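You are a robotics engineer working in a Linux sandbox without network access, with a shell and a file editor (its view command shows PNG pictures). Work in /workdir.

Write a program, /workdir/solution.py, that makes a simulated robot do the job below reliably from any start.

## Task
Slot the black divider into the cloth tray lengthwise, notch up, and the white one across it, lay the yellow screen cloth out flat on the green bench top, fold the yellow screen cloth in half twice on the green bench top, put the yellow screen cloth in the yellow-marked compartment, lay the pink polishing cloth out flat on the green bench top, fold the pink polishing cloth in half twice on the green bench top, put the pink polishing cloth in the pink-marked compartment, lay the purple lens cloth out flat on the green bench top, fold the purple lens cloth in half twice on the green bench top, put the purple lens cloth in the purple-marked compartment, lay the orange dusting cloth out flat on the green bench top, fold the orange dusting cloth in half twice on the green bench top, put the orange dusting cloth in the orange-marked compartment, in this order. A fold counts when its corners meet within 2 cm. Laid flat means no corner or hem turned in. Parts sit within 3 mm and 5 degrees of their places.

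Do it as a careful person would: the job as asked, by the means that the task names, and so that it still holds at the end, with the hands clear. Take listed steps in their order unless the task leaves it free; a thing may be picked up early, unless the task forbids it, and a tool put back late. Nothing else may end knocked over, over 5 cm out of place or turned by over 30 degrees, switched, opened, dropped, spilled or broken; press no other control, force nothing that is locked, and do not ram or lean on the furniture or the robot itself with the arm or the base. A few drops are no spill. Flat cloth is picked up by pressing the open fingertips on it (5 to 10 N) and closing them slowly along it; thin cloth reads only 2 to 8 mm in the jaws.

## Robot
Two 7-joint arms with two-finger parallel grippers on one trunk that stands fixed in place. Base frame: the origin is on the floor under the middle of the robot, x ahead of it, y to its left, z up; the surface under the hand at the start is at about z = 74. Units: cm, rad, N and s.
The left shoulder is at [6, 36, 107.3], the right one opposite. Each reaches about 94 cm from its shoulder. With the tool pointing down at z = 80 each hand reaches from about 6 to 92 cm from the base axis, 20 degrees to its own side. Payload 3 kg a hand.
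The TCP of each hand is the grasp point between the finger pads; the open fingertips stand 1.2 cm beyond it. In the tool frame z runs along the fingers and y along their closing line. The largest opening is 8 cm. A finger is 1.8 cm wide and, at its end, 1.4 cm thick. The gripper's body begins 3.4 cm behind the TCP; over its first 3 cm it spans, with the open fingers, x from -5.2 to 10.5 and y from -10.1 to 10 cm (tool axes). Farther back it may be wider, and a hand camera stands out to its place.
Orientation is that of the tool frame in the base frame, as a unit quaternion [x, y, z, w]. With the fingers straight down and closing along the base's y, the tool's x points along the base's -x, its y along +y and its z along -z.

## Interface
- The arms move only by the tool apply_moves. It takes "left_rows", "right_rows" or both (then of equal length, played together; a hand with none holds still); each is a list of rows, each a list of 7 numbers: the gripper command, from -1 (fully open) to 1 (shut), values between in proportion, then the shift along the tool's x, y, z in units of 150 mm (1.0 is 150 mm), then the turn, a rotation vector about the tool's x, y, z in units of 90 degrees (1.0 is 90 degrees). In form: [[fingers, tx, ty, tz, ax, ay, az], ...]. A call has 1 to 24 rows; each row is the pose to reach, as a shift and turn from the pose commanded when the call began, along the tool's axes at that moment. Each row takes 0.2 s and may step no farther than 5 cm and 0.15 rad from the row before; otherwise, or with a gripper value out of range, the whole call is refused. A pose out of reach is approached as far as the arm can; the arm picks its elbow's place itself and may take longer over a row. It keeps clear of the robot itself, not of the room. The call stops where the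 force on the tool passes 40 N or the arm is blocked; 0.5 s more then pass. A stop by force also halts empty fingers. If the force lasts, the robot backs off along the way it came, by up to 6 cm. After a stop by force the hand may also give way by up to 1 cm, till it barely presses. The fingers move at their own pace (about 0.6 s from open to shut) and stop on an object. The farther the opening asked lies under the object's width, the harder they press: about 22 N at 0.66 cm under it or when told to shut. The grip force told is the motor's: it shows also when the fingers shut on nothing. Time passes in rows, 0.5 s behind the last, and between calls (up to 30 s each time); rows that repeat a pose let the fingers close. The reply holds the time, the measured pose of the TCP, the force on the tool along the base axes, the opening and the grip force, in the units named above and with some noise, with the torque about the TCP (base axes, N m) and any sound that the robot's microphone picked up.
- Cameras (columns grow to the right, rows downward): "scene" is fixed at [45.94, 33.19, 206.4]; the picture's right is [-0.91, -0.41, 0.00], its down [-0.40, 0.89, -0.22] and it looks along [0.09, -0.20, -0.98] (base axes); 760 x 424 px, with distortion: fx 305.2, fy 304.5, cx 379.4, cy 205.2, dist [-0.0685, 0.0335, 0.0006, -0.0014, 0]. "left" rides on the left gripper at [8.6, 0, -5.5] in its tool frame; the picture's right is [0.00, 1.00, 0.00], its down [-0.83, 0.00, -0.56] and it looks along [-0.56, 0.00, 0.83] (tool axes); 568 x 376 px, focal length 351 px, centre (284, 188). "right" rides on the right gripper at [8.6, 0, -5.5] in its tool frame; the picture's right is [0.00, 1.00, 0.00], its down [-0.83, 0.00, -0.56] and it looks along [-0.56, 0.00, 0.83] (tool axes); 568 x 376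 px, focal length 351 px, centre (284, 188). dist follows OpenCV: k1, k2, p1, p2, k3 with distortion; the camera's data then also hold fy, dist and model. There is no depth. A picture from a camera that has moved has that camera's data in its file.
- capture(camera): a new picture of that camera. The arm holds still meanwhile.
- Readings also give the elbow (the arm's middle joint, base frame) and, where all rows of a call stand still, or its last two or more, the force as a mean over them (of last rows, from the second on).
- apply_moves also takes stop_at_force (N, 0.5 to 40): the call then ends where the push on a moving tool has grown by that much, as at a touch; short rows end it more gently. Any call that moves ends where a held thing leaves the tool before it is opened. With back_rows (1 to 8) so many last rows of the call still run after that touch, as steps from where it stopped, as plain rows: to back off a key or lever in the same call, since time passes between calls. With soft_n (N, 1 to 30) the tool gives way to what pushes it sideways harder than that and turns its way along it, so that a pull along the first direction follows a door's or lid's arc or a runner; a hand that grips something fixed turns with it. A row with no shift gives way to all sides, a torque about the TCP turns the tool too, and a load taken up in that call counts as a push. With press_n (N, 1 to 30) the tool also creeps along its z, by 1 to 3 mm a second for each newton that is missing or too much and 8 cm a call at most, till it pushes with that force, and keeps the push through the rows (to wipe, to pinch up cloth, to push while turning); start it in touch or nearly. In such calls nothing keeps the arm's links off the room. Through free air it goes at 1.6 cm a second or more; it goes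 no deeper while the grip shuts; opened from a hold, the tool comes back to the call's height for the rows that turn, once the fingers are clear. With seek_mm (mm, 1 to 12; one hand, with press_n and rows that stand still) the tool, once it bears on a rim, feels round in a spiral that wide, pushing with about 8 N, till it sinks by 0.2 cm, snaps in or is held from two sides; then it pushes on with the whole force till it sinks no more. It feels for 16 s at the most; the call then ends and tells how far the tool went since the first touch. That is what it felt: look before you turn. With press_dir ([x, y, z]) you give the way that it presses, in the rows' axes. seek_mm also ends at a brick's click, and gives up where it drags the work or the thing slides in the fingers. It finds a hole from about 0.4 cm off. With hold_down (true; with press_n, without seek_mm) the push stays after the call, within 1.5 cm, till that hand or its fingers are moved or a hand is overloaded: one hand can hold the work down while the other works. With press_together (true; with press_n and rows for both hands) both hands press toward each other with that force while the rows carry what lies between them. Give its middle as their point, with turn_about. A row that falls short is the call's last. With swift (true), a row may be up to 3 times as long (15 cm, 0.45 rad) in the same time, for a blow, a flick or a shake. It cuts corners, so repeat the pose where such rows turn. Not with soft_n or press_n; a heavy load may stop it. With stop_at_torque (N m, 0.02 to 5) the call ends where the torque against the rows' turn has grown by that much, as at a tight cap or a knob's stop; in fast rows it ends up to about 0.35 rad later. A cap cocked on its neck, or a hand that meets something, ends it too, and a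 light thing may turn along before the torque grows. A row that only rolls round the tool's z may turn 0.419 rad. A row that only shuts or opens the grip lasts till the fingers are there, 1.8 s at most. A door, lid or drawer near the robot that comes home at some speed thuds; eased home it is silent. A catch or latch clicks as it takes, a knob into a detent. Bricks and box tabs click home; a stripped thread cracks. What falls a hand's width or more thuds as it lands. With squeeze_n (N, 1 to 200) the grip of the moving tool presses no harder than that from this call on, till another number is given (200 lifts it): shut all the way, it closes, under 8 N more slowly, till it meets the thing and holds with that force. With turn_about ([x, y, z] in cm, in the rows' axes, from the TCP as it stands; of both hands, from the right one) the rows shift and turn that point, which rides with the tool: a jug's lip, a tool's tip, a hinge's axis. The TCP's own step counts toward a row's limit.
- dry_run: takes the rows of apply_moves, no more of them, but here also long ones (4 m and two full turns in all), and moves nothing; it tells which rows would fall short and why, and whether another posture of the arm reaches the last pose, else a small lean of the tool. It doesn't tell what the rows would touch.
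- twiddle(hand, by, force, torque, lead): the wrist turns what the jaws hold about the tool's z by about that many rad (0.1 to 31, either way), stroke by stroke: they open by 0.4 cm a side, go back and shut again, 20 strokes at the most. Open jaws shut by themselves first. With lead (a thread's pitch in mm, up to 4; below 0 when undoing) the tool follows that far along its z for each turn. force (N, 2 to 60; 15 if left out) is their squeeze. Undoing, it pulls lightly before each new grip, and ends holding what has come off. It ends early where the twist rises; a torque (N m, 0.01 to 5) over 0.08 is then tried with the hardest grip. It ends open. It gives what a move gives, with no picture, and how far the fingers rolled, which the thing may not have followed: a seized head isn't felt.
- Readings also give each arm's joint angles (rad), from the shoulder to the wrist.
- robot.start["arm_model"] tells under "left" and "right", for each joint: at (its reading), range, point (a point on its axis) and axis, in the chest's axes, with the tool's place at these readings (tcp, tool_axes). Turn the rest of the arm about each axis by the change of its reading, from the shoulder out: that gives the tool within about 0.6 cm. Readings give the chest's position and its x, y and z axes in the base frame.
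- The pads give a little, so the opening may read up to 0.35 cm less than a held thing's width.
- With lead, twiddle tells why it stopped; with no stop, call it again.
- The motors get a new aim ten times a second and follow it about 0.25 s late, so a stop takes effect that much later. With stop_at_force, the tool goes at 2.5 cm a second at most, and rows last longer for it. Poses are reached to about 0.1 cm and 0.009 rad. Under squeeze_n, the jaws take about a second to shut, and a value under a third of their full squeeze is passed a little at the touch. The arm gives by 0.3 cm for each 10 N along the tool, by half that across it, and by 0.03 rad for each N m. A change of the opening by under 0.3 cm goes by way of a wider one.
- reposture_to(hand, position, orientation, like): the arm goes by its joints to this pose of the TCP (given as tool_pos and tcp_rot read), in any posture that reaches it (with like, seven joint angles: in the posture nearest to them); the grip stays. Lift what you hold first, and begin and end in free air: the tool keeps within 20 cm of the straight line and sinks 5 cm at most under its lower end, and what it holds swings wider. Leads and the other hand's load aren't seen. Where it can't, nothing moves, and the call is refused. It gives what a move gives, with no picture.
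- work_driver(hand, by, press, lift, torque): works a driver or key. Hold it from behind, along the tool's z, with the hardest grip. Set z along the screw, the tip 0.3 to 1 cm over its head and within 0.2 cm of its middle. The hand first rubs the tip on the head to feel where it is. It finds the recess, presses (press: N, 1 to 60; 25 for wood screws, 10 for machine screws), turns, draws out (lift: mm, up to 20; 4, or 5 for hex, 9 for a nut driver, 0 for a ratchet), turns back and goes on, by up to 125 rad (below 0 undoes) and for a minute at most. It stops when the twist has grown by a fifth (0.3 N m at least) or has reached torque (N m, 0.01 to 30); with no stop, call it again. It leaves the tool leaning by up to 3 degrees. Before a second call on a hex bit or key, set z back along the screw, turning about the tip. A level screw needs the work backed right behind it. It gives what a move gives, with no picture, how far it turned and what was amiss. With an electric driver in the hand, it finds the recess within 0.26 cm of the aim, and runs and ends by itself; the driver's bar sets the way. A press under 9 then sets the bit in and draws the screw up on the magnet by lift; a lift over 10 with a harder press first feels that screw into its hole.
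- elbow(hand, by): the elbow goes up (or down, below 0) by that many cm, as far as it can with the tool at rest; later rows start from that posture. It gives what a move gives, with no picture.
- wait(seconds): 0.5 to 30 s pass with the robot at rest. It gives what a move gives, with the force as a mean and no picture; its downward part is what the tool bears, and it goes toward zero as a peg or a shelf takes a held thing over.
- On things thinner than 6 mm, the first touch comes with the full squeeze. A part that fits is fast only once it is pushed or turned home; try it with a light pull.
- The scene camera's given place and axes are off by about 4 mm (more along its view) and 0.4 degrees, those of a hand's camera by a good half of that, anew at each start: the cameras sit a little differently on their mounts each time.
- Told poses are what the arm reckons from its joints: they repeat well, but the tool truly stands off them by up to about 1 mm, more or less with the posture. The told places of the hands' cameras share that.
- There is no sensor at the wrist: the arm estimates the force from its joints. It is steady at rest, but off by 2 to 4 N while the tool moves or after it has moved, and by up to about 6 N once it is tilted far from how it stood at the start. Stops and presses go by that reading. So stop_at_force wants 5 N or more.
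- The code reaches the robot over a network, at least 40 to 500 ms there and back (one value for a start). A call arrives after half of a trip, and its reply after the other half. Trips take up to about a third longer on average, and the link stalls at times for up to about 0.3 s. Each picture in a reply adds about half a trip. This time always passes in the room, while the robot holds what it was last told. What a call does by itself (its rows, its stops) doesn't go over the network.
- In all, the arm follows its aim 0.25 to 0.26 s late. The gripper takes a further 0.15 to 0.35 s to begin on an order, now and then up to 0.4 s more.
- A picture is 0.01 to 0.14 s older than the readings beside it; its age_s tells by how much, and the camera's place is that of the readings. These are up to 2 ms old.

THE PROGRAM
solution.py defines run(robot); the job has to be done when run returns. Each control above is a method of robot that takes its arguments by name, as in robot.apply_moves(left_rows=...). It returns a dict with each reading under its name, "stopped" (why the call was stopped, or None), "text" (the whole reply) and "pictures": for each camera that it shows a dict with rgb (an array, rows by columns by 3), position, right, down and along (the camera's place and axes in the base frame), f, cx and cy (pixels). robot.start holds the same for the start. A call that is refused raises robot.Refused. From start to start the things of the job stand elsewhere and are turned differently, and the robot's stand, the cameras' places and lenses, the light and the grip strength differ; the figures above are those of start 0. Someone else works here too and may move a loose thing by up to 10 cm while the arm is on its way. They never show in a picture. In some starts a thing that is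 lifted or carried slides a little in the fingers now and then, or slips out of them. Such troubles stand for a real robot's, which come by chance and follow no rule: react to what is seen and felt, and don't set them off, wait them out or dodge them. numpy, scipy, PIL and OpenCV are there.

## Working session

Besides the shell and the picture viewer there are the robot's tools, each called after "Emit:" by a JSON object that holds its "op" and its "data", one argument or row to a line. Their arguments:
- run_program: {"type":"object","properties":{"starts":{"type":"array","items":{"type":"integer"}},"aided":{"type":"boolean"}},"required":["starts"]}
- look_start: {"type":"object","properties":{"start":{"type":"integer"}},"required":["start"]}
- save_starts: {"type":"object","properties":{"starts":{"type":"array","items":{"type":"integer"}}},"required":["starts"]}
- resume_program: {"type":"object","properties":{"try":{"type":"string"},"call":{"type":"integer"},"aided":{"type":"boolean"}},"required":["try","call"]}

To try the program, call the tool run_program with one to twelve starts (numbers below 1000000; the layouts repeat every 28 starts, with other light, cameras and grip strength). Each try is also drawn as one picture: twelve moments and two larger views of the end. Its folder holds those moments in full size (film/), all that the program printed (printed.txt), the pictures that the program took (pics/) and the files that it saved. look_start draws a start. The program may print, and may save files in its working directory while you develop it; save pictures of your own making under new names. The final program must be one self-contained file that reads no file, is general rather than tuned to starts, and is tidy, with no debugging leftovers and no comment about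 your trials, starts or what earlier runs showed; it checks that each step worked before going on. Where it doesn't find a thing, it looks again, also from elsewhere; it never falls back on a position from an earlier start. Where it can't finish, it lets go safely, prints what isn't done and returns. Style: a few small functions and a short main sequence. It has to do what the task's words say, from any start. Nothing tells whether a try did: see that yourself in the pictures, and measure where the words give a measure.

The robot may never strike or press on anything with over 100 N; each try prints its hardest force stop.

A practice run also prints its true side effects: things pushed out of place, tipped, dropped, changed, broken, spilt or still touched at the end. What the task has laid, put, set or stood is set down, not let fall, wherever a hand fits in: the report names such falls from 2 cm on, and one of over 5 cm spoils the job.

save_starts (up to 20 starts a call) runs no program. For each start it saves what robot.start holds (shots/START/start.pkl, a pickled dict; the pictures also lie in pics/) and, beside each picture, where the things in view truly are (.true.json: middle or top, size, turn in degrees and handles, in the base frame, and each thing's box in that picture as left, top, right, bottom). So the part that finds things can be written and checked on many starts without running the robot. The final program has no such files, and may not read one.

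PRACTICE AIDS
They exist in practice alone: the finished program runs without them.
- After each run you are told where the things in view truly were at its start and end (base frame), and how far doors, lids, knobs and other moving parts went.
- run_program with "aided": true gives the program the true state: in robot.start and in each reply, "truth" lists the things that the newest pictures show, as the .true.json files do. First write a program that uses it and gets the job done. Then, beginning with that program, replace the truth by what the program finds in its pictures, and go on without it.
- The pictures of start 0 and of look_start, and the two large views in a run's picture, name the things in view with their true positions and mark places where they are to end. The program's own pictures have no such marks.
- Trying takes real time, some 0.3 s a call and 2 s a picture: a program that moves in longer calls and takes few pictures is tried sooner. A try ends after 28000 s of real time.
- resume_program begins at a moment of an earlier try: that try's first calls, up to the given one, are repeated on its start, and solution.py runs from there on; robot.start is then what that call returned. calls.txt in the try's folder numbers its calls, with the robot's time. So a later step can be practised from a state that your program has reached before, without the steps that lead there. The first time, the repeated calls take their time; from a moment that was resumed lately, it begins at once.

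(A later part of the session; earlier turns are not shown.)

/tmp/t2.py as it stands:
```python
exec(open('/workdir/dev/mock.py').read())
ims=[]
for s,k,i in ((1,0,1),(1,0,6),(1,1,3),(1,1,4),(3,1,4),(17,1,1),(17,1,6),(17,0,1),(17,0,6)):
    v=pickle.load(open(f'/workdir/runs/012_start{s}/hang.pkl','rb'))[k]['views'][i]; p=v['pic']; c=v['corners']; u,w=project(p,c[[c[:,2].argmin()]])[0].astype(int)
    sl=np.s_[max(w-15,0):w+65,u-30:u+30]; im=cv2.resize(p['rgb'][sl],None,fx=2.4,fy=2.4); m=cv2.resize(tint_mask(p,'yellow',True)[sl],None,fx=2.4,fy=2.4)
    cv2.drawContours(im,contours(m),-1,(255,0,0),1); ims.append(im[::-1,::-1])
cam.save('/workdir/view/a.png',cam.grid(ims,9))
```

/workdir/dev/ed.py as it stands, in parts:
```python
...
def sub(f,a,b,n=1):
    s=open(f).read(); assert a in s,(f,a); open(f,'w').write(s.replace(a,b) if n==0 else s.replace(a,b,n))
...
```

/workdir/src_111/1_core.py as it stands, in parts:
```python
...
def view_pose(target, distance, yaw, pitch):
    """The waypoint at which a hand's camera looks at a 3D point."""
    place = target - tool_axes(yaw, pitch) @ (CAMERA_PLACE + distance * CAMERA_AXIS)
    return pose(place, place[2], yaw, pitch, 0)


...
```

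```bash
cd /workdir && cat src/4_cloth.py | tail -n +421
```

```text
    for attempt in range(TUNE("lays", 9)):
        if cv2.contourArea(outline) > 0.87 * CLOTH_SIDE ** 2:
            outline = smooth_out(rig, site, colour, outline)
            if misshape(outline, CLOTH_SIDE, CLOTH_SIDE) < 0.8:
                return outline
        hem = far_hem(site, outline)
        if hem and cv2.contourArea(outline) > 0.4 * CLOTH_SIDE ** 2 and attempt % 6 < 5:
            lay_by_hem(rig, site, *hem)
        else:
            open_in_air(rig, site, colour)
        outline = survey(rig, site, colour, site.work)
    raise Mishap("the cloth does not lie flat")


def fold_first(rig, site, colour, outline):
    """Lift the flat cloth by its middle line and draw it down doubled; returns its new outline.

    Its near corners come to overhang the bench, so that a finger can later get under them.
    """
    near_left, near_right, far_right, far_left = see_rectangle(outline)
    left, right = (near_left + far_left) / 2, (near_right + far_right) / 2
    spots = pair(left + 6.5 * unit(right - left), right + 1.75 * unit(left - right), gap=TUNE("g1", 4.8))
    along, onward = towards(STRIP_ANGLE), towards(STRIP_ANGLE + 90)
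    pinch(rig, spots)
    carry(rig, spots, onward, [(0, 3)], pace=1.5)
    check_grip(rig, *SIDE)
    carry(rig, spots, onward, [(0, 14)], pace=2)
    tips = np.array([site.edge - TUNE("over", 3), max(site.work[1] - 7, 7)])
    grip = tips + 12.1 * onward + 6.5 * along
    ends = pair(grip, grip + norm(spots["left"][:2] - spots["right"][:2]) * along, lean=10)
    ends["left"][4] = -6
    swing_round(rig, ends, onward, -17, 14)
    corners(rig, "doubled")  #dbg
    carry(rig, ends, onward, [(-17, 11), (-15, 9.2), (-10, 7.5), (-5.5, 4.5), (-2, 2.2), (0, 1)], pace=2)
    wipe = [(2.5, 1.3), (3.3, 1), (4, 0.5), (4.1, 0.35), (4.1, 0.35), (4.1, 1.3), (4.1, 2.3)]
    carry(rig, ends, onward, [(0, 1, 1)], hold=1)
    carry(rig, ends, onward, [(gap / 2 - 0.5, 1, gap) for gap in (2, 3, 4, 4)] + wipe, pace=1.2)
    carry(rig, ends, along, [(6, 9)])
    NOW["tag"] = "f1"  #dbg
    rig.move({"left": [pose(grip + [14, 12], BENCH_Z + 20)], "right": [pose(grip + [22, -14], BENCH_Z + 16, 90)]})
    outline = look_down(rig, colour, tips + 12 * along + 6 * onward)
    if misshape(outline, CLOTH_SIDE / 2, CLOTH_SIDE) > TUNE("f1", 1.1):
        raise Mishap("the first fold is uneven")
    return outline


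def corner_of(box, index):
    """A corner of a box and the direction that halves its angle."""
    return box[index], unit(unit(box[index - 1] - box[index]) + unit(box[index - 3] - box[index]))


def corner_near(rig, hand, colour, box, index):
    """Where a hand's camera now sees a near corner, which may have slid along its side or risen."""
    picture, (tip, inward) = rig.look(hand), corner_of(box, index)
    cloth, eye = see_spread(picture, colour), picture["position"][:2]
    cloth = cloth[norm(cloth - tip) < 5]
    if not len(cloth):
        raise Mishap("the cloth has slid away")
    sight, across = cloth[np.argmin(cloth @ inward)] - eye, box[0] - box[1]
    return eye + sight * min(1, (tip - eye) @ across / (sight @ across))


def leaves_layer(rig, colour, inward):
    """Whether a layer still lies beyond the right hand's fingers after they have scooped up a corner."""
    cloth = see_spread(rig.look("right"), colour) - rig.place("right")[:2]
    log("   beyond", np.min(cloth[norm(cloth) < 6] @ inward, initial=0))  #dbg
    return np.any((norm(cloth) < 6) & (cloth @ inward < -2.4))


def let_go(rig, spots, onward):
    """Open the hands on corners that stand up between their fingers and tip those over, without dragging them."""
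    carry(rig, spots, onward, [(0, 1.1), (0, 1.1, 1.2)], pace=1.2, hold=1)
    carry(rig, spots, onward, [(0, 1.1, 2), (0.4, 1.3, 3), (0.9, TUNE("wipe", 1.6), 4)], hold=1)
    rel(rig, "opened", *NOW.get("ref", (spots["right"][:2], -onward))); shot(rig, "right", "open")  #dbg
    carry(rig, spots, onward, [(run, TUNE("wipe", 1.6)) for run in (1.4, 3.4)] + [(3.8, 1), (3.8, 1), (3.8, 1.6), (3.8, 4)], pace=0.6)
    rel(rig, "wiped", *NOW.get("ref", (spots["right"][:2], -onward))); shot(rig, "right", "wiped")  #dbg


def take_far_end(rig, colour, outline, box):
    """Take both far corners of a doubled cloth in the right hand and the crease's far end in the left."""
    along, across = unit(box[2] + box[3] - box[0] - box[1]), unit(box[3] - box[2])
    near = outline[norm(outline - box[2]) < 3 - depth_in(outline, box[2])] - box[2]
    tip = box[2] + np.max(near @ along) * along + np.min(near @ across) * across
    for _ in range(3):
        rel(rig, "strip", tip, along)  #dbg
        if take_corners(rig, {"right": tip}, -along, 2) and not leaves_layer(rig, colour, -along):
            break
        rel(rig, "missed", tip, along); shot(rig, "right", "miss")  #dbg
        let_go(rig, {"right": pose(tip - 1.5 * along + 0.9 * across, TOUCH_Z, rig.aim["right"][3], 0)}, along)
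    check_grip(rig, "right")
    rel(rig, "scooped", tip, along); shot(rig, "right", "scoop")  #dbg
    rig.move({"right": [pose(box[2] - 1.7 * along + 0.8 * across, TOUCH_Z + 1.6, heading(across), 24, 0)]}, pace=1)
    for deeper in (0, 0.6, 1.1):
        if not rig.holds("left"):
            tip = box[3] - across - deeper * (along + across / 2)
            pinch(rig, {"left": corner_spot("left", tip, turned(-along, 10), 1.6, 2.6, lean=5)}, 0.7, 0.15)
    shot(rig, "left", "scoop")  #dbg
    check_grip(rig, *SIDE)


def turn_over(rig, colour, box):
    """Lay the far end of a doubled cloth, which the hands hold, onto its near end."""
    def arc(hands, corner, *steps):
        end = [box[0], corner] + turned(np.array(TUNE("land", [[2.5, -0.9], [1.5, 0.9]])), heading(along))
        spots = [(pair(*(start + share * (end - start)), lean=22), share, rise) for share, rise in steps]
        rig.move({hand: [both[hand] + [0, 0, rise, 0, 0, -24 * share * (hand == "left"), 0] for both, share, rise in spots]
                  for hand in hands}, pace=2)
        return spots[-1][0]

    along, start = unit(box[2] + box[3] - box[0] - box[1]), np.array([rig.place(hand)[:2] for hand in SIDE])
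    arc(SIDE, box[1], (0.03, 2), (0.12, 5), (0.3, 7.5), (0.55, 8), (0.75, 6))
    corner = corner_near(rig, "right", colour, box, 1)
    log("   end moved", turned(corner - box[1], -heading(along)).round(1).tolist()); shot(rig, "right", "aim")  #dbg
    away = arc(SIDE, corner, (0.88, 3.5))["left"][:2] + 6 * turned(along, 90)
    rig.move({"left": [pose(gap=3), pose(), pose(away, TOUCH_Z + 6), pose(away + 15 * along, BENCH_Z + 16, roll=0)]}, pace=3)
    shot(rig, "right", "alone")  #dbg
    spot = arc(["right"], corner, (0.96, 2), (1, 1.1))["right"]
    grips(rig, ["right"]); rel(rig, "land", box[1], along); NOW["ref"] = box[1], along; shot(rig, "right", "land")  #dbg
    let_go(rig, {"right": spot}, -along)


def look_down(rig, colour, place, z=BENCH_Z + 0.3):
    """Outline of a folded cloth, seen by the right hand from close above a place."""
    rig.move({"right": [view_pose(np.append(place, z), 36, 60, -30), pose(gap=8)], "left": [rig.rest["left"]]})
    rig.raise_elbows()
    picture = rig.look("right")
    outline = see_cloth(picture, colour, z)
    keep_survey(rig, picture, outline, place)  #dbg
    if outline is None:
        raise Mishap(f"the {colour} cloth is not where it was put")
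    return outline


def fold_second(rig, colour, outline):
    """Fold the doubled cloth end onto end and press the crease; returns its new outline."""
    NOW["tag"] = "f1"  #dbg
    box = see_rectangle(outline, STRIP_ANGLE)
    order(rig, box); log("   tip at", box[1])  #dbg
    take_far_end(rig, colour, outline, box)
    turn_over(rig, colour, box)
    NOW["tag"] = "f2"  #dbg
    box = see_rectangle(look_down(rig, colour, (box[0] + box[1] + 2 * box.mean(axis=0)) / 4), STRIP_ANGLE)
    along = unit(box[2] + box[3] - box[0] - box[1])
    for share in (0.25, 0.75):
        pat(rig, "right", box[2] + share * (box[3] - box[2]) - 1 * along, heading(along))
    rel(rig, "patted", *NOW["ref"])  #dbg
    iron(rig, {"right": corner_of(box, 1)})
    outline = look_down(rig, colour, box.mean(axis=0))
    rel(rig, "folded", *NOW.pop("ref"))  #dbg
    if misshape(outline, FOLDED_SIDE, FOLDED_SIDE) > TUNE("f2", 1.5):
        raise Mishap("the second fold is uneven")
    return outline


def take_tips(rig, colour, tip, inward):
    """Turn up the overhanging corners of a folded cloth from below and lift the cloth by them."""
    def go(*steps, **options):
        rig.move({"right": [scooping("right", tip, inward, run, BENCH_Z + rise, *rest) for run, rise, *rest in steps]}, **options)

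    go((-0.5, 8, 10, 7.8), (-0.5, 2, 20, 7.8), (-0.3, -1.8, 21, 7.8))
    go(*TUNE("cs", [(0.4, -1.8, 21, 7.8), (1.3, 0.1, 15, 5), (1.6, 0.8, 0, 2.6), (1.9, 0.6, 0, 1.7), (3.5, 0.6, 0, SOFT_GRIP)]),
       pace=0.2, hold=2)
    shot(rig, "right", "tips"); allc(rig, "tips")  #dbg
    if leaves_layer(rig, colour, inward):
        raise Mishap("a corner of the cloth was left behind")
    go((3.6, 3.5, 0, SOFT_GRIP), (5, 9, 0, SOFT_GRIP), (12, 19, 0, SOFT_GRIP), (15, 23, 0, SOFT_GRIP), pace=1.5)
    shot(rig, "right", "tips"); allc(rig, "up")  #dbg
    check_grip(rig, "right")


def drape(rig, place, onward):
    """Draw a cloth that hangs by its corners down into a compartment, let go and wipe the corners flat."""
    def go(*steps, **options):
        rig.move({"right": [pose(place + run * onward, TOUCH_Z + 0.4 + rise, heading(onward) - 90, 0, -lean, gap)
                            for run, rise, lean, gap in steps]}, **options)

    go((2, 23, 15, None), smooth=True)
    rig.raise_elbows()
    go((-12, 22, 42, None), smooth=True, hold=3)
    go((-12, 17, 42, None), (-9, 14.5, 36, None), (-5, 11.5, 26, None), (0, 7, 16, None), (3, 3, 8, None), (4.2, 1.1, 0, None), pace=2)
    shot(rig, "right", "drape"); rel(rig, "drape", place, onward)  #dbg
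    go((4.2, 1.1, 0, 1), (4.7, 1.1, 0, 2), *[(4.9, 1.1, 0, 2.4)] * 2, (6.7, 1.1, 0, 2.4), (6.7, 4.5, 0, 2.4), pace=1.2)
    shot(rig, "right", "drape"); rel(rig, "let go", place, onward)  #dbg
    go((2, 4, 0, 0.2), *[(2, 1, 0, 0.2)] * 2, (7, 1, 0, 0.2), *[(7, 0.5, 0, 0.2)] * 3, (7, 5, 0, 0.2), pace=1.2)


def stow(rig, site, colour, outline):
    """Take the folded cloth to its compartment."""
    site.marks = find_marks(rig, "right", site.marks)
    place, onward = site.marks[TUNE("to", colour)], towards(wrap(tray_pose(site.marks)[1], 90) + 45)
    box = see_rectangle(look_down(rig, colour, middle_of(outline)), STRIP_ANGLE)
    rel(rig, "pushed", *corner_of(box, 1))  #dbg
    take_tips(rig, colour, *corner_of(box, 1))
    drape(rig, place, onward)
    NOW["tag"] = "in"  #dbg
    outline = look_down(rig, colour, place, TRAY_FLOOR_Z + 0.4)
    rel(rig, "stowed", place, onward)  #dbg
    if norm(middle_of(outline) - place) > 2.5 or misshape(outline, FOLDED_SIDE, FOLDED_SIDE) > 1.5:
        raise Mishap("the cloth does not lie folded in its compartment")


def withdraw(rig, hand):
    """Open a hand and take it up, away from the other one and to its rest."""
    place = rig.place(hand)
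    room = max(0, 18 - abs(place - rig.place(OTHER[hand]))[1])
    rig.move({hand: [pose(gap=max(rig.width(hand), 2.5)), pose(), pose(), pose(z=max(place[2], BENCH_Z + 6)),
                     pose(place[:2] + room * SIDE[hand] * LEFTWARD, max(place[2], BENCH_Z + 18)), rig.rest[hand]]})


def set_down(rig, site):
    """Lower whatever the hands hold onto the work area and take them to their rests."""
    for hand in sorted(SIDE, key=lambda hand: rig.holds(hand) * rig.place(hand)[2]):
        with suppress(Mishap):
            if rig.holds(hand) and not rig.holds(OTHER[hand]) and rig.place(hand)[2] > BENCH_Z + 5:
                rig.move({hand: [pose(z=BENCH_Z + 35, pitch=0, roll=0)]})
                put_down(rig, hand, site.work + 6 * LEFTWARD)
            withdraw(rig, hand)
```

```bash
cd /workdir && cat src/2_vision.py src/3_tray.py
```

```text
# ------------------------------------------------------------------ vision

# Lowest hue, highest hue and lowest saturation.
TINTS = {"yellow": (42, 80, 0.45), "pink": (305, 358, 0.22), "purple": (238, 290, 0.25),
         "orange": (5, 28.5, 0.42), "green": (130, 190, 0.3), "brown": (28.5, 48, 0.27)}


def remounted(picture, error):
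    """The picture with its camera shifted and turned by an error given in the camera's axes."""
    axes = np.array([picture["right"], picture["down"], picture["along"]], float)
    right, down, along = Rotation.from_rotvec(error[3:], degrees=True).as_matrix() @ axes
    return dict(picture, position=picture["position"] + error[:3] @ axes, right=right, down=down, along=along)


def project(picture, points):
    """Pixels at which 3D points show."""
    seen = (points - picture["position"]) @ np.array([picture["right"], picture["down"], picture["along"]]).T
    return picture["f"] * seen[:, :2] / np.maximum(seen[:, 2:], 1e-3) + [picture["cx"] - 0.5, picture["cy"] - 0.5]


def rays(picture, pixels):
    slope = (np.reshape(pixels, (-1, 2)) - [picture["cx"] - 0.5, picture["cy"] - 0.5]) / picture["f"]
    return slope @ np.array([picture["right"], picture["down"]]) + picture["along"]


def on_level(picture, pixels, z):
    """Where pixels lie on the level plane at height z."""
    ray, eye = rays(picture, pixels), picture["position"]
    return np.float32(eye[:2] + ray[:, :2] * (z - eye[2]) / np.minimum(ray[:, 2:], -1e-3))


def hsv(picture):
    return cv2.split(cv2.cvtColor(cv2.GaussianBlur(np.float32(picture["rgb"]) / 255, (0, 0), 0.8), cv2.COLOR_RGB2HSV))


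def tint_mask(picture, colour, against_grey=False):
    low, high, pale = TINTS[colour]
    if against_grey:
        cast = np.median(picture["rgb"], axis=(0, 1))
        picture = dict(picture, rgb=picture["rgb"] / cast * cast.mean())
        low, high, pale = low - 6, high + 8, 0.2
    hue, saturation, value = hsv(picture)
    return np.uint8((hue > low) & (hue < high) & (saturation > pale) & (saturation * value > 0.03))


def square(size):
    return np.ones((size, size), np.uint8)


def contours(mask, mode=cv2.RETR_EXTERNAL):
    return [c for c in cv2.findContours(mask, mode, cv2.CHAIN_APPROX_NONE)[0] if len(c) > 40]


def middle_of(outline):
    moments = cv2.moments(np.float32(outline))
    return np.array([moments["m10"], moments["m01"]]) / moments["m00"]


def see_marks(picture):
    """Middles of the tray's coloured frames that show whole, by colour."""
    marks = {}
    for colour in COLOURS:
        for contour in contours(tint_mask(picture, colour), cv2.RETR_LIST):
            outline = on_level(picture, contour, TRAY_FLOOR_Z)
            area, box = cv2.contourArea(outline), np.prod(cv2.minAreaRect(outline)[1])
            if cv2.contourArea(contour, oriented=True) > 0 and 85 < area < 135 and area > 0.93 * box:
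                marks[colour] = middle_of(outline)
    return marks


def see_bars(picture, shade, top_z):
    """Black or white bars standing over the bench, each as (middle, direction, length) of its top edge."""
    _, saturation, value = hsv(picture)
    green = tint_mask(picture, "green")
    if not green.any():
        return []
    ground = green | tint_mask(picture, "brown")
    bright = value > 0.7 * np.median(value[green > 0])
    bars = []
    for contour in contours(cv2.morphologyEx(np.uint8((saturation < 0.27) & (bright == (shade == "white"))),
                                             cv2.MORPH_OPEN, square(3))):
        blob = cv2.drawContours(np.zeros_like(green), [contour], 0, 1, -1)
        around = cv2.dilate(blob, square(11)) > cv2.dilate(blob, square(7))
        outline = on_level(picture, contour, top_z)
        _, size, angle = cv2.minAreaRect(outline)
        if max(size) < 12 or min(size) > 7 or ground[around].mean() < 0.55:
            continue
        angle += 90 * (size[0] < size[1])
        along, across = turned(outline - picture["position"][:2], -angle).T
        far = np.percentile(across, 90 if across.mean() > 0 else 10)
        middle = [(along.min() + along.max()) / 2, far - 0.15 * np.sign(far)]
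        bars.append((picture["position"][:2] + turned(middle, angle), angle, np.ptp(along)))
    return bars


def see_cloth(picture, colour, z=BENCH_Z + 0.15):
    """Outline of a cloth that lies at height z, or None."""
    core = cv2.morphologyEx(tint_mask(picture, colour), cv2.MORPH_OPEN, square(3))
    solid = cv2.erode(core, square(21))
    outlines = [on_level(picture, contour, z) for contour in contours(core)
                if (cv2.drawContours(np.zeros_like(core), [contour], 0, 1, -1) & solid).any()]
    outlines = [outline for outline in outlines if 25 < cv2.contourArea(outline) < 900]
    return max(outlines, key=cv2.contourArea, default=None)


def see_spread(picture, colour):
    """The places on the bench's level at which a colour shows."""
    mask = cv2.morphologyEx(tint_mask(picture, colour), cv2.MORPH_OPEN, square(5))
    return on_level(picture, np.argwhere(mask)[:, ::-1], BENCH_Z)


def see_notch(picture, middle, angle, z):
    """Where a bar's face is cut through at height z, or None."""
    along = np.arange(-8, 8, 0.04)
    points = np.array([[*(middle + step * towards(angle)), z + rise] for rise in (-0.3, 0, 0.3) for step in along])
    pixels = np.float32(project(picture, points)).reshape(3, -1, 2)
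    face = cv2.remap(np.float32(picture["rgb"]), pixels, None, cv2.INTER_LINEAR).mean(axis=0)
    before, after = np.roll(face, 16, axis=0), np.roll(face, -16, axis=0)
    narrowness = norm(face - (before + after) / 2) - norm(before - after)
    peak = narrowness.argmax()
    contrast = norm(face - (before + after)[peak] / 2) * (np.abs(along - along[peak]) < 0.64)
    log("   notch", narrowness[peak], along[peak])  #dbg
    return middle + along[contrast > contrast.max() / 2].mean() * towards(angle) if narrowness[peak] > 18 else None


def see_corners(outline):
    """Sharp outward corners of an outline, each as (tip, one edge's direction, the other's)."""
    ring = outline if cv2.contourArea(outline, oriented=True) > 0 else outline[::-1]
    ring = np.vstack([ring, ring[:1]])
    run = np.append(0, np.cumsum(norm(np.diff(ring, axis=0))))
    ring = np.column_stack([np.interp(np.arange(0, run[-1], 0.1), run, column) for column in ring.T])
    ahead = unit(np.roll(ring, -35, axis=0) - np.roll(ring, -6, axis=0))
    behind = unit(np.roll(ring, 35, axis=0) - np.roll(ring, 6, axis=0))
    chord = unit(np.roll(ring, -20, axis=0) - np.roll(ring, 20, axis=0))
    bulge = np.sum((ring - np.roll(ring, 20, axis=0)) * turned(chord, -90), axis=1)
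    peaks = (bulge > 0.8) & (bulge == np.max([np.roll(bulge, shift) for shift in range(-15, 16)], axis=0))
    return list(zip(ring[peaks], ahead[peaks], behind[peaks]))


def see_rectangle(outline, ahead=0):
    """Corners of the four-sided fit to an outline, looking ahead: near left, near right, far right, far left."""
    middle, _, angle = cv2.minAreaRect(outline)
    angle = ahead + wrap(angle - ahead, 90)
    lines = []
    for quarter in range(4):
        out, along = turned(outline - middle, -angle - 90 - 90 * quarter).T
        side = (out > 0.5 * out.max()) & (np.abs(along) < 0.8 * along.max())
        slope, offset = np.polyfit(along[side], out[side], 1)
        lines.append([*turned([1, -slope], angle + 90 + 90 * quarter), -offset])
    meets = np.cross(lines, np.roll(lines, -1, axis=0))
    return middle + meets[:, :2] / meets[:, 2:]


# ------------------------------------------------------- tray and dividers

# Length, direction in the tray and height of the notch's middle over the lower edge.
DIVIDERS = {"black": (34.2, 0, 2.7), "white": (32.2, 90, 0.7)}
DIVIDER_HEIGHT = 3.4
STAND_Z = BENCH_Z + 0.8
GRIP_HEIGHT = 2.2
GRIP_OFFSET = 2.2


def look_at(rig, hand, xy, turn=0, distance=50):
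    """Picture of a place on the bench, from as nearly above as the arm reaches."""
    xy = np.array(xy, float)
    pitch = np.interp(reach(hand, xy), [45, 85], [-25, 8])
    view = view_pose(np.append(xy, BENCH_Z), distance, bearing(hand, xy) + turn, pitch)
    rig.move({hand: [view], OTHER[hand]: [rig.rest[OTHER[hand]]]})
    rig.raise_elbows()
    return rig.look(hand)


def tray_pose(marks):
    """Middle of the tray and the direction of its long side."""
    corners = np.array(list(marks.values()))
    spokes = sorted(corners - corners.mean(axis=0), key=heading)
    sides = spokes[0] + spokes[1], spokes[1] + spokes[2]
    long_side, short_side = sorted(sides, key=norm, reverse=True)
    angle = heading(long_side)
    return corners.mean(axis=0), angle + wrap(heading(short_side) - angle, 90) / 2


class Site:
    """Where things on the bench were last seen."""

    def __init__(self, marks):
        self.marks = marks
        self.stands = {}
        self.cloths = {}
        self.edge = None
        self.right_edge = self.tray[1] - 24

    @property
    def tray(self):
        return tray_pose(self.marks)[0]

    @property
    def stand(self):
        return np.mean([middle for middle, _ in self.stands.values()] or [self.tray + [24, 25]], axis=0)

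    @property
    def work(self):
        """Middle of the free patch of bench beside the tray."""
        return np.array([48, max(self.tray[1] + 38, 0)])

    def note_cloths(self, picture):
        """Keep and return the outlines of the cloths that a picture shows on the bench."""
        seen = {colour: see_cloth(picture, colour) for colour in COLOURS}
        self.cloths = {colour: outline for colour, outline in seen.items()
                       if outline is not None and middle_of(outline)[1] > self.right_edge}
        return self.cloths

    def room_at(self, xy):
        """How far a place is from the walls and bars that a finger must not come down on."""
        run = np.linspace(-17, 17, 35)[:, None]
        tray, angle = tray_pose(self.marks)
        walls = [(tray + offset * towards(side + 90), side) for side in (angle, angle + 90) for offset in (-17, 0, 17)]
        return min(norm(middle + run * towards(side) - xy).min() for middle, side in walls + list(self.stands.values()))


def find_marks(rig, hand, known=None):
    """All four marks of the tray. Once their pattern is known, seeing some of them is enough."""
    guess = tray_pose(known)[0] if known else (45, -30)
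    places = [guess, (45, -42), (45, -18), (58, -30)]
    for attempt in range(8):
        seen = see_marks(look_at(rig, hand, places.pop(0), (0, 20, -20)[attempt % 3] - 20 * (hand == "left")))
        log("   marks", seen)  #dbg
        if len(seen) == len(COLOURS):
            return seen
        if known and seen:
            before, now = (np.array([marks[colour] for colour in seen]) for marks in (known, seen))
            angle = heading(now[-1] - now[0]) - heading(before[-1] - before[0])
            return {colour: now.mean(axis=0) + turned(xy - before.mean(axis=0), angle) for colour, xy in known.items()}
        places.insert(0 if seen else len(places), np.mean(list(seen.values()), axis=0) if seen else guess)
    raise Mishap("the tray was not found")


def calibrate(rig, hand, tray):
    """Find how the hand's camera really sits, from the tray's marks seen from several sides."""
    pictures = [look_at(rig, hand, tray, turn, distance) for turn, distance in ((50, 52), (0, 42), (-50, 52))]
    sights = [(picture, COLOURS.index(colour), project(picture, np.array([[*xy, TRAY_FLOOR_Z]])))
              for picture in pictures for colour, xy in see_marks(picture).items()]

    def misfit(unknown):
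        marks = np.column_stack([tray + unknown[6:].reshape(4, 2), [TRAY_FLOOR_Z] * 4])
        misses = [project(remounted(picture, unknown[:6]), marks[[mark]]) - pixel for picture, mark, pixel in sights]
        return np.append(misses, 1.5 * unknown[:6])

    rig.mount[hand] = rig.mount[hand] + least_squares(misfit, np.zeros(14)).x[:6]
    fit = least_squares(misfit, np.zeros(14)); log("calib", hand, len(sights), fit.x[:6], "rms", fit.fun[:-6].std().round(2), "tray", tray + fit.x[6:].reshape(4, 2).mean(0))  #dbg


def find_divider(rig, hand, shade, guess):
    """Middle and direction of a divider in its stand, with its notch the right way up."""
    length, _, notch_height = DIVIDERS[shade]
    for place in (guess, (68, -20), (68, 5), (55, -5)):
        picture = look_at(rig, hand, place, -bearing(hand, np.array(place)) / 2)
        for closer in range(4):
            bars = [bar for bar in see_bars(picture, shade, STAND_Z + DIVIDER_HEIGHT) if bar[2] < length + 2]
            log("   bars", shade, bars)  #dbg
            if not bars:
                break
            middle, angle, seen = max(bars, key=lambda bar: bar[2])
            if closer and seen > length / 2 and norm(middle - place) < 3:
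                notch = see_notch(picture, middle, angle, STAND_Z + notch_height)
                if notch is not None:
                    return notch, angle
            place = middle
            rig.move({hand: [view_pose(np.append(place, STAND_Z + 3), 33 + closer, wrap(angle + 90, 180), 2 * closer)]})
            picture = rig.look(hand)
    raise Mishap(f"the {shade} divider was not found")


def divider_grip(hand, middle, angle):
    """Where and at what yaw a hand holds a divider, clear of the notch."""
    facing = bearing(hand, middle) - 20 * SIDE[hand]
    yaw = facing + wrap(angle - facing, 180)
    return middle - GRIP_OFFSET * towards(yaw), yaw


def take_divider(rig, hand, middle, angle):
    xy, yaw = divider_grip(hand, middle, angle)
    rig.move({hand: [pose(xy - 3 * unit(xy - SHOULDER[hand]), BENCH_Z + 14, yaw, 0, 0, 3), pose(xy, STAND_Z + 5.5)]})
    if not rig.move({hand: [pose(z=STAND_Z + GRIP_HEIGHT)]}, stop_at_force=8):
        rig.move({hand: [pose(gap=1), pose(gap=0)]}, hold=1)
    rig.move({hand: [pose(z=STAND_Z + GRIP_HEIGHT + 2), pose(z=TRAY_RIM_Z + 7)]}, pace=2)
    log("  took", rig.width(hand))  #dbg


def lower_divider(rig, hand, middle, angle, floor_z):
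    """Lower a divider to a floor, jiggling and feeling it into the slots that it meets; tells whether it got there."""
    xy, yaw = divider_grip(hand, middle, angle)
    home = floor_z + GRIP_HEIGHT
    rig.move({hand: [pose(xy, home + 9, yaw, 0, 0), pose(z=home + 5)]}, pace=3.5)
    jiggle = [pose(xy + 0.25 * towards(yaw + 45 * step), home + 3.9 - 0.04 * step) for step in range(36)]
    rig.move({hand: [pose(z=home + 4)] + jiggle + [pose(xy), pose(z=home - 0.1)]}, pace=0.3, stop_at_force=8)
    thing(rig, hand, "down")  #dbg
    height = np.inf
    while home + 0.5 < rig.place(hand)[2] < height - 0.3:
        height = rig.place(hand)[2]
        rig.feel_in(hand)
        thing(rig, hand, "sought")  #dbg
    if rig.place(hand)[2] < home + 0.5:
        return True
    rig.move({hand: [pose(z=home + 9)]}, pace=1)
    return False


def press_home(rig, hand):
    """Let go of a divider, press on its top edge and check its height."""
    top = TRAY_FLOOR_Z + DIVIDER_HEIGHT + TOUCH_Z - BENCH_Z
    rig.move({hand: [pose(gap=2), pose(), pose(z=top + 1.2), pose(), pose(gap=0)]}, pace=2)
    touched = rig.move({hand: [pose(z=top - 0.6)]}, pace=0.2, stop_at_force=7)
    height = rig.place(hand)[2] - top
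    thing(rig, hand, f"pressed {touched} {height:.2f}")  #dbg
    rig.move({hand: [pose(z=top + 8), pose(gap=8)]})
    if not touched or abs(height) > 0.2:
        raise Mishap("a divider does not stand on the tray's floor")


def fit_divider(rig, site, shade):
    """Take a divider from its stand to its slots; if it will not go in, put it back."""
    middle, angle = site.stands[shade] = find_divider(rig, "right", shade, site.stand)
    hand = min(SIDE, key=lambda hand: max(reach(hand, middle), reach(hand, site.tray)))
    if hand == "left":
        middle, angle = find_divider(rig, hand, shade, middle)
    divider_error(rig, hand, shade, middle, angle)  #dbg
    take_divider(rig, hand, middle, angle)
    for _ in range(8):
        site.marks = find_marks(rig, hand, site.marks)
        tray, tray_angle = tray_pose(site.marks)
        log("  tray", tray, tray_angle)  #dbg
        if not rig.holds(hand):
            raise Mishap(f"the {shade} divider is not in the fingers")
        if lower_divider(rig, hand, tray, tray_angle + DIVIDERS[shade][1], TRAY_FLOOR_Z):
            return press_home(rig, hand)
    if lower_divider(rig, hand, middle, angle, STAND_Z):
        rig.move({hand: [pose(gap=3), pose(), pose(), pose(z=BENCH_Z + 14)]})
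    raise Mishap(f"the {shade} divider would not go in")
```

```bash
cd /workdir && cat dev/t2.py; cat dev/v.sh dev/r16.py dev/two.sh dev/build.sh dev/m4.py; cat dev/setup32.py; cat src/9_dbg.py
```

```text
exec(open('/workdir/dev/mock.py').read())
def box(x0,x1,y0,y1):
    c=np.array([[x0,y0],[x1,y0],[x1,y1],[x0,y1],[x0,y0]]); return np.float32(np.vstack([np.linspace(c[i],c[i+1],100) for i in range(4)]))
def rb(c,l,w,a): return np.float32(c+turned(box(0,l,0,w),a))
shot=lambda *a:0; keep_survey=lambda *a:0; leaves_layer=lambda *a:False; corner_near=lambda r,h,c,b,i:b[i]
for off in (-10,0,10):
  for col in ('purple',) if off else COLOURS:
    print('off',off,col); rig=Rig(Mock()); tray=np.array([45,-31.+off]); marks=dict(zip(COLOURS,tray+np.array([[-8.7,8.2],[8.7,8.2],[-8.7,-8.2],[8.7,-8.2]])))
    site=Site(marks); site.edge=23; rig.rest['left'][1]+=site.work[1]; see_marks=lambda p: marks
    W=site.work; T=np.array([20,max(W[1]-7,7)]); O=[rb(T,25,12.8,STRIP_ANGLE)]+[rb(T,12.8,12.8,STRIP_ANGLE)]*3+[rb(marks[col]-6.4,12.8,12.8,0)]
    see_cloth=lambda p,c,*a: O.pop(0) if len(O)>1 else O[0]
    rig.move({"left": [view_pose(np.append(W, BENCH_Z), 45, -90, -28)],"right": [pose(site.work - [5, 34], BENCH_Z + 22, 45, 0, 0)]}); rig.raise_elbows()
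    o=fold_first(rig,site,col,rb(W-12.5,25,25,0)); o=fold_second(rig,col,o); stow(rig,site,col,o); print(rig.state['t'])
#!/bin/bash
# dev/v.sh setupNN rN "dict(...)"
cd /workdir; (cat dev/$1.py dev/$2.py; echo "V = $3") > dev/m2.py; bash dev/build.sh dev/m2.py
def run(robot):
  try:
    rig, site = setup(robot); colour = 'yellow'; NOW['tune'].update(V)
    site.edge = 23.1; outline = see_cloth(rig.look('left'), colour); NOW['tag'] = 'lay'
    if V.get('iron'): outline = smooth_out(rig, site, colour, outline); misshape(outline, 25, 25)
    if cv2.contourArea(outline) > 450:
        outline = fold_first(rig, site, colour, outline)
        if V.get('feel1'):
            rig.move({"left": [pose(site.work + 22 * LEFTWARD, BENCH_Z + 30, pitch=0)]})
            layers_missing(rig, see_rectangle(outline, STRIP_ANGLE), 1)
    outline = fold_second(rig, colour, outline)
    if V.get('laps'): rig.move({"left": [pose(site.work + 22 * LEFTWARD, BENCH_Z + 30, pitch=0)]})
    for lap in V.get('laps', []):
        NOW['tune']['lap'] = lap; layers_missing(rig, see_rectangle(outline, STRIP_ANGLE), 1)
    stow(rig, site, colour, outline)
  except Exception: log(traceback.format_exc()[-300:])
#!/bin/bash
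# newest resume: log, surveys in one row, shots under them
cd /workdir; python3 - <<'P'
import sys,glob,os,cv2,numpy as np
d=sorted(glob.glob('runs/*'))[-1]; rows=[]
print(''.join(l[:170].rstrip()+'\n' for l in open(d+'/log.txt') if 'elbow' not in l and 'marks' not in l),end='')
if os.path.exists(d+'/rec.pkl'): os.system(f'python3 dev/showrec.py 9 0.17 all {d}'); im=cv2.imread('view/a.png'); rows.append(im[:,im.any(axis=(0,2))])
ims=[cv2.imread(f) for f in sorted(glob.glob(d+'/x_*.png'))]
for k in range(0,len(ims),6):
    h=max(i.shape[0] for i in ims[k:k+6]); rows.append(np.hstack([cv2.copyMakeBorder(i,0,h-i.shape[0],0,0,0) for i in ims[k:k+6]]))
w=max(i.shape[1] for i in rows); cv2.imwrite('view/a.png',np.vstack([cv2.copyMakeBorder(i,0,0,0,w-i.shape[1],0) for i in rows]))
P
date
#!/bin/bash
cd /workdir; cat src/[1-8]*.py src/9_dbg.py $1 > solution.py; python3 -m py_compile solution.py && wc -l solution.py
NOW['tune'].update(steps=3, tries=1, f1=1.3, f2=2, lays=5)
_run2 = run
def run(robot):
    NOW['tune']['to'] = COLOURS[int(robot.start['pictures']['left']['rgb'].sum()) % 4]; log('TO', NOW['tune']['to'])
    _run2(robot)
def setup(robot, colour='yellow', off=0):
    rig = Rig(robot); NOW['col'] = colour
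    rig.mount = {h: np.array(m) for h, m in {'left': [-0.014, -0.12, 0.048, -0.215, 0.088, 0.006], 'right': [0.286, -0.242, -0.017, 0.093, -0.191, 0.006]}.items()}
    rig.rest["left"][1] += 7
    return rig, Site(dict(zip(COLOURS, np.array([45, -31 + off]) + np.array([[-8.7, 8.2], [8.7, 8.2], [-8.7, -8.2], [8.7, -8.2]]))))
import pickle, traceback
np.set_printoptions(precision=2, suppress=True, linewidth=220, legacy='1.25')
NOW = dict(col='orange', shade='black', tag='', tune={}); REC = []; VIEWS = []
def log(*a):
    with open('log.txt', 'a') as f: print(*[round(float(x), 2) if isinstance(x, (float, np.floating)) else x for x in a], file=f)
def TUNE(k, v): return NOW['tune'].get(k, v)
def truth(rig, key, field='centre'):
    for t in rig.state.get('truth', []):
        if t['name'].startswith(key) and field in t: return t
def tc(rig): return truth(rig, NOW['col'], 'own_corners')
def trace(rig, tracks, options):
    s = rig.state
    miss = {h: float(norm(rig.place(h) - t[-1, :3])) for h, t in tracks.items()}
    with open('trace.txt', 'a') as f:
        print(s['t'], *[f"{h[0]} {rig.measured(h)} F{np.array(s[h+'_force'])} q{np.array(s[h+'_joint angles'])}" for h in tracks], options, s['stopped'] or '', file=f)
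    if not options and not s['stopped'] and (max(miss.values()) > 0.6): log('   !!', s['t'], miss, (s['stopped'] or '')[:100])
    for l in s['text'].split('\n'):
        if 'sound' in l.lower() or 'heard' in l.lower(): log('   SOUND', s['t'], l[:100])
def thing(rig, hand, tag):
    t = truth(rig, NOW['shade']); y = truth(rig, 'cloth tray')
    log('   ', tag, rig.state['t'], rig.place(hand), 'F', np.array(rig.state[hand + '_force']), t and (t['centre'], t.get('yaw'), t.get('tilt')), y and y['centre'][:2])
def divider_error(rig, hand, shade, middle, angle):
    NOW['shade'] = shade; t = truth(rig, shade)
    log('divider', shade, hand, middle, angle, t and turned(middle - t['centre'][:2], -t['yaw']))
def grips(rig, hands):
    t = tc(rig); out = []
    for h in hands:
        d = (np.array(t['own_corners']) - rig.place(h)) @ rig.axes(h) if t else np.zeros((1, 3))
        out += [rig.width(h), rig.state[h + '_grasp_force'], d[np.argmin(norm(d))].round(1)]
    log('   grips', *out)
def corners(rig, tag):
    t = tc(rig)
    if t: log('   corners', tag, t['own_corners'])
def aim_error(rig, hand, p, turn):
    t = tc(rig)
    if t:
        c = np.array(t['own_corners']); log('   aim turn', round(turn), 'corner', ((c - p) @ rig.axes(hand))[np.argmin(norm(c - p))].round(1), 'drops', np.sort(HANG_Z - c[:, 2]))
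def small(p): return dict(p, rgb=cv2.imencode('.png', p['rgb'])[1])
def keep_view(rig, holder, picture, turn):
    t = tc(rig)
    with open('views.pkl', 'ab') as f: pickle.dump(dict(pic=small(picture), turn=turn, holder=holder, col=NOW['col'], t=rig.state['t'], corners=t and t['own_corners']), f)
def spread_of(t):
    c = np.array(t['own_corners']); return np.sort(norm(c[:, None] - c)[np.triu_indices(4, 1)]).round(1)
def keep_survey(rig, picture, outline, work):
    t = tc(rig)
    with open('rec.pkl', 'ab') as f: pickle.dump(dict(pic=small(picture), truth=t, col=NOW['col'], tag=NOW['tag'], W=work, t=rig.state['t']), f)
    log(' survey', NOW['col'], NOW['tag'], 't', rig.state['t'], 'area', outline is not None and round(cv2.contourArea(outline)), t and (t['lies_open'], t['top_z']), t and spread_of(t))


N = [0]
def shot(rig, hand, name):
    p = rig.look(hand); N[0] += 1; im = p['rgb'][::-1, ::-1, ::-1][:280, 24:544] if not TUNE('zoom', 0) else cv2.resize(p['rgb'][::-1, ::-1, ::-1][:150, 144:424], (520, 280))
    cv2.imwrite(f'x_{N[0]:02d}{hand[0]}{name}.png', cv2.resize(np.clip(im * (110 / im.mean()), 0, 255).astype(np.uint8), None, fx=.55, fy=.55, interpolation=cv2.INTER_AREA))
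_run = run
def run(robot):
    try: _run(robot)
    except Exception: log(traceback.format_exc())

def rel(rig, tag, origin, along):
    t = tc(rig)
    if t: log('   rel', tag, turned(np.array(t['own_corners'])[NOW.get('order', [0, 1, 2, 3])] - [*origin, 74], -heading(along)).round(1).tolist(), spread_of(t)[-1])
def keep_close(rig, picture, near, inward):
    with open('close.pkl', 'ab') as f: pickle.dump(dict(pic=small(picture), truth=tc(rig), col=NOW['col'], order=NOW.get('order'), near=near, inward=inward, t=rig.state['t']), f)

def side_shot(rig, hand, target, yaw, pitch, dist):
    rig.move({hand: [view_pose(target, dist, yaw, pitch)]}); shot(rig, hand, 'side')

def film(rig, target=None, yaw=0, pitch=0, dist=48, hand='left'):
    if not TUNE('film', 0): return
    if target is not None: rig.move({hand: [view_pose(target, dist, yaw, pitch)]})
    N[0] += 1; im = rig.look(hand)['rgb'][::-1, ::-1, ::-1][110:266, 179:389]
    cv2.imwrite(f'x_{N[0]:02d}film.png', cv2.resize(np.clip(im * (110 / im.mean()), 0, 255).astype(np.uint8), None, fx=4/3, fy=4/3))

def order(rig, box):
    t = tc(rig)
    if t:
        c = np.array(t['own_corners']); k = np.argsort(norm(c[:, :2] - box[2]))
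        NOW['order'] = sorted(k[:2], key=lambda i: c[i, 2]) + sorted(k[2:], key=lambda i: -c[i, 2])

def allc(rig, tag):
    t = tc(rig)
    if t: log('   ', tag, rig.width('right'), ((np.array(t['own_corners'])[NOW.get('order', [0, 1, 2, 3])] - rig.place('right')) @ rig.axes('right')).round(1).tolist())
```

```bash
cd /workdir && cat dev/mock.py dev/ed.py && python3 - <<'P'
exec(open('dev/ed.py').read())
sub(L,'view_pose(np.append(place, z), 36, 60, -30)','view_pose(np.append(place, z), 36, 0, -30)')
P
bash dev/build.sh && python3 dev/t2.py 2>&1 | cut -c1-220 | head -60
```

```text
"""Kinematic stand-in: checks row limits, reach and Python errors of the motion routines."""
import sys,pickle,os; sys.path.insert(0,'/workdir/dev')
import kin, cam
from clear import clear
import numpy as np
from scipy.spatial.transform import Rotation as Rot
class Mock:
    class Refused(Exception): pass
    def __init__(s):
        s.start=pickle.load(open('/workdir/shots/0/start.pkl','rb')); s.s={k:v for k,v in s.start.items() if k!='pictures'}; s.s['text']=''; s.pics=[]
    def apply_moves(s,**k):
        st=dict(s.s)
        for h in ('left','right'):
            rows=k.get(h+'_rows')
            if rows is None: continue
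            assert 1<=len(rows)<=24; n=len(rows)
            p0=np.array(st[h+'_tool_pos']); R0=Rot.from_quat(st[h+'_tcp_rot']).as_matrix(); p,R=p0,R0; q=st[h+'_joint angles']; worst=0
            for r in rows:
                assert np.isfinite(r).all()
                p2=p0+R0@np.array(r[1:4])*15; R2=R0@Rot.from_rotvec(np.array(r[4:])*np.pi/2).as_matrix()
                assert np.linalg.norm(p2-p)<5 and Rot.from_matrix(R.T@R2).magnitude()<0.15,(p2-p,Rot.from_matrix(R.T@R2).magnitude())
                p,R=p2,R2; q,e=kin.ik(h,q,p,R); worst=max(worst,e)
            if worst>0.3: print('  short',h,round(worst,1),p,q,[f.function for f in __import__('inspect').stack()[4:6]])
            st[h+'_tool_pos']=p; st[h+'_tcp_rot']=Rot.from_matrix(R).as_quat(); st[h+'_joint angles']=q; st[h+'_width']=max(0.2,4*(1-rows[-1][0]))
        c=clear(st['left_joint angles'],st['right_joint angles']); Q=np.array([st['left_joint angles'],st['right_joint angles']])
        if c<18.5 or Q[:,3].max()>2.92 or Q[:,3].min()<.75 or abs(Q[:,2]).max()>1.3: print('  tight %.0f'%c,Q[:,:4].ravel(),st['left_tool_pos'].round(),st['right_tool_pos'].round(),[f.function for f in __import__('inspect').stack()[3:6]])
        st['t']=round(st['t']+0.2*n+0.8,1); st['stopped']=None; s.s=st; return st
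    def reposture_to(s,hand,position,orientation,like):
        st=dict(s.s); q,e=kin.ik(hand,like,np.array(position),Rot.from_quat(orientation).as_matrix(),100); st[hand+'_joint angles']=q; st['t']+=3; s.s=st; return st
    def capture(s,camera): return {'pictures':{camera:s.pics.pop(0) if s.pics else s.start['pictures'][camera]}}
os.chdir('/tmp'); exec(open('/workdir/solution.py').read())
import re
C,V,T,L,M,D=['/workdir/src/'+n+'.py' for n in ('1_core','2_vision','3_tray','4_cloth','5_main','9_dbg')]
def sub(f,a,b,n=1):
    s=open(f).read(); assert a in s,(f,a); open(f,'w').write(s.replace(a,b) if n==0 else s.replace(a,b,n))
def func(f,name,new):
    s=open(f).read(); m=re.search(r'^def '+name+r'\(.*?(?=^\n\n|\Z)',s,re.S|re.M); assert m,name
    open(f,'w').write(s[:m.start()]+new.lstrip('\n')+s[m.end()+(0 if new else 2):])
1330 solution.py
off -10 purple
  tight 17 [ 0.63 -0.06  0.45  2.66  0.43  0.11  0.27  2.45] [25.  0. 89.] [41. -5. 89.] ['swing_round', 'fold_first', '<module>']
  tight 18 [0.46 0.25 0.17 2.89 0.64 0.74 0.21 1.86] [30. 16. 76.] [46. 11. 76.] ['carry', 'fold_first', '<module>']
  tight 18 [0.46 0.25 0.17 2.89 0.64 0.74 0.21 1.86] [30. 16. 76.] [46. 11. 76.] ['carry', 'fold_first', '<module>']
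  tight 19 [0.32 0.17 0.19 2.94 0.68 0.8  0.2  1.7 ] [31. 20. 78.] [47. 15. 78.] ['carry', 'fold_first', '<module>']
  tight 18 [0.28 0.02 0.34 2.77 0.57 0.64 0.21 1.77] [36. 15. 84.] [52.  9. 84.] ['carry', 'fold_first', '<module>']
188.6
off 0 yellow
  tight 17 [ 0.64 -0.06  0.44  2.66  0.3   0.11  0.4   2.45] [25.  0. 89.] [41. -5. 89.] ['swing_round', 'fold_first', '<module>']
  tight 19 [0.33 0.17 0.18 2.94 0.61 0.81 0.29 1.69] [31. 20. 78.] [47. 15. 78.] ['carry', 'fold_first', '<module>']
  tight 18 [0.3  0.01 0.32 2.77 0.48 0.65 0.3  1.77] [36. 15. 84.] [52.  9. 84.] ['carry', 'fold_first', '<module>']
178.8
off 0 pink
  tight 17 [ 0.64 -0.06  0.44  2.66  0.3   0.11  0.4   2.45] [25.  0. 89.] [41. -5. 89.] ['swing_round', 'fold_first', '<module>']
  tight 19 [0.33 0.17 0.18 2.94 0.61 0.81 0.29 1.69] [31. 20. 78.] [47. 15. 78.] ['carry', 'fold_first', '<module>']
  tight 18 [0.3  0.01 0.32 2.77 0.48 0.65 0.3  1.77] [36. 15. 84.] [52.  9. 84.] ['carry', 'fold_first', '<module>']
181.8
off 0 purple
  tight 17 [ 0.64 -0.06  0.44  2.66  0.3   0.11  0.4   2.45] [25.  0. 89.] [41. -5. 89.] ['swing_round', 'fold_first', '<module>']
  tight 19 [0.33 0.17 0.18 2.94 0.61 0.81 0.29 1.69] [31. 20. 78.] [47. 15. 78.] ['carry', 'fold_first', '<module>']
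  tight 18 [0.3  0.01 0.32 2.77 0.48 0.65 0.3  1.77] [36. 15. 84.] [52.  9. 84.] ['carry', 'fold_first', '<module>']
181.8
off 0 orange
  tight 17 [ 0.64 -0.06  0.44  2.66  0.3   0.11  0.4   2.45] [25.  0. 89.] [41. -5. 89.] ['swing_round', 'fold_first', '<module>']
  tight 19 [0.33 0.17 0.18 2.94 0.61 0.81 0.29 1.69] [31. 20. 78.] [47. 15. 78.] ['carry', 'fold_first', '<module>']
  tight 18 [0.3  0.01 0.32 2.77 0.48 0.65 0.3  1.77] [36. 15. 84.] [52.  9. 84.] ['carry', 'fold_first', '<module>']
181.8
off 10 purple
  tight 18 [ 0.66 -0.14  0.39  2.74  0.09  0.19  0.64  2.38] [25.  3. 89.] [41. -2. 89.] ['swing_round', 'fold_first', '<module>']
  tight 20 [0.45 0.23 0.12 2.94 0.48 0.84 0.42 1.75] [30. 19. 76.] [46. 14. 76.] ['carry', 'fold_first', '<module>']
  tight 20 [0.45 0.23 0.12 2.94 0.48 0.84 0.42 1.75] [30. 19. 76.] [46. 14. 76.] ['carry', 'fold_first', '<module>']
  tight 20 [0.33 0.15 0.11 2.98 0.53 0.91 0.42 1.58] [31. 23. 78.] [47. 18. 78.] ['carry', 'fold_first', '<module>']
  tight 34 [-1.55  0.19  1.81  2.65  1.1   0.46  0.14  2.58] [44. 21. 90.] [24. 10. 79.] ['turn_over', 'fold_second', '<module>']
  tight 36 [-1.55  0.19  1.81  2.65  1.2   0.54  0.13  2.55] [44. 21. 90.] [22. 10. 76.] ['arc', 'turn_over', 'fold_second']
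  tight 36 [-1.55  0.19  1.81  2.65  1.2   0.54  0.13  2.55] [44. 21. 90.] [22. 10. 76.] ['carry', 'let_go', 'turn_over']
  tight 36 [-1.55  0.19  1.81  2.65  1.23  0.53  0.12  2.55] [44. 21. 90.] [21. 11. 77.] ['carry', 'let_go', 'turn_over']
  tight 36 [-1.55  0.19  1.81  2.65  1.39  0.45  0.06  2.57] [44. 21. 90.] [18. 12. 79.] ['carry', 'let_go', 'turn_over']
  tight 32 [-2.26  0.1   2.15  2.16  1.78  0.38 -0.9   1.86] [ 58.  43. 106.] [ 30.  14. 101.] ['look_down', 'fold_second', '<module>']
184.8
```

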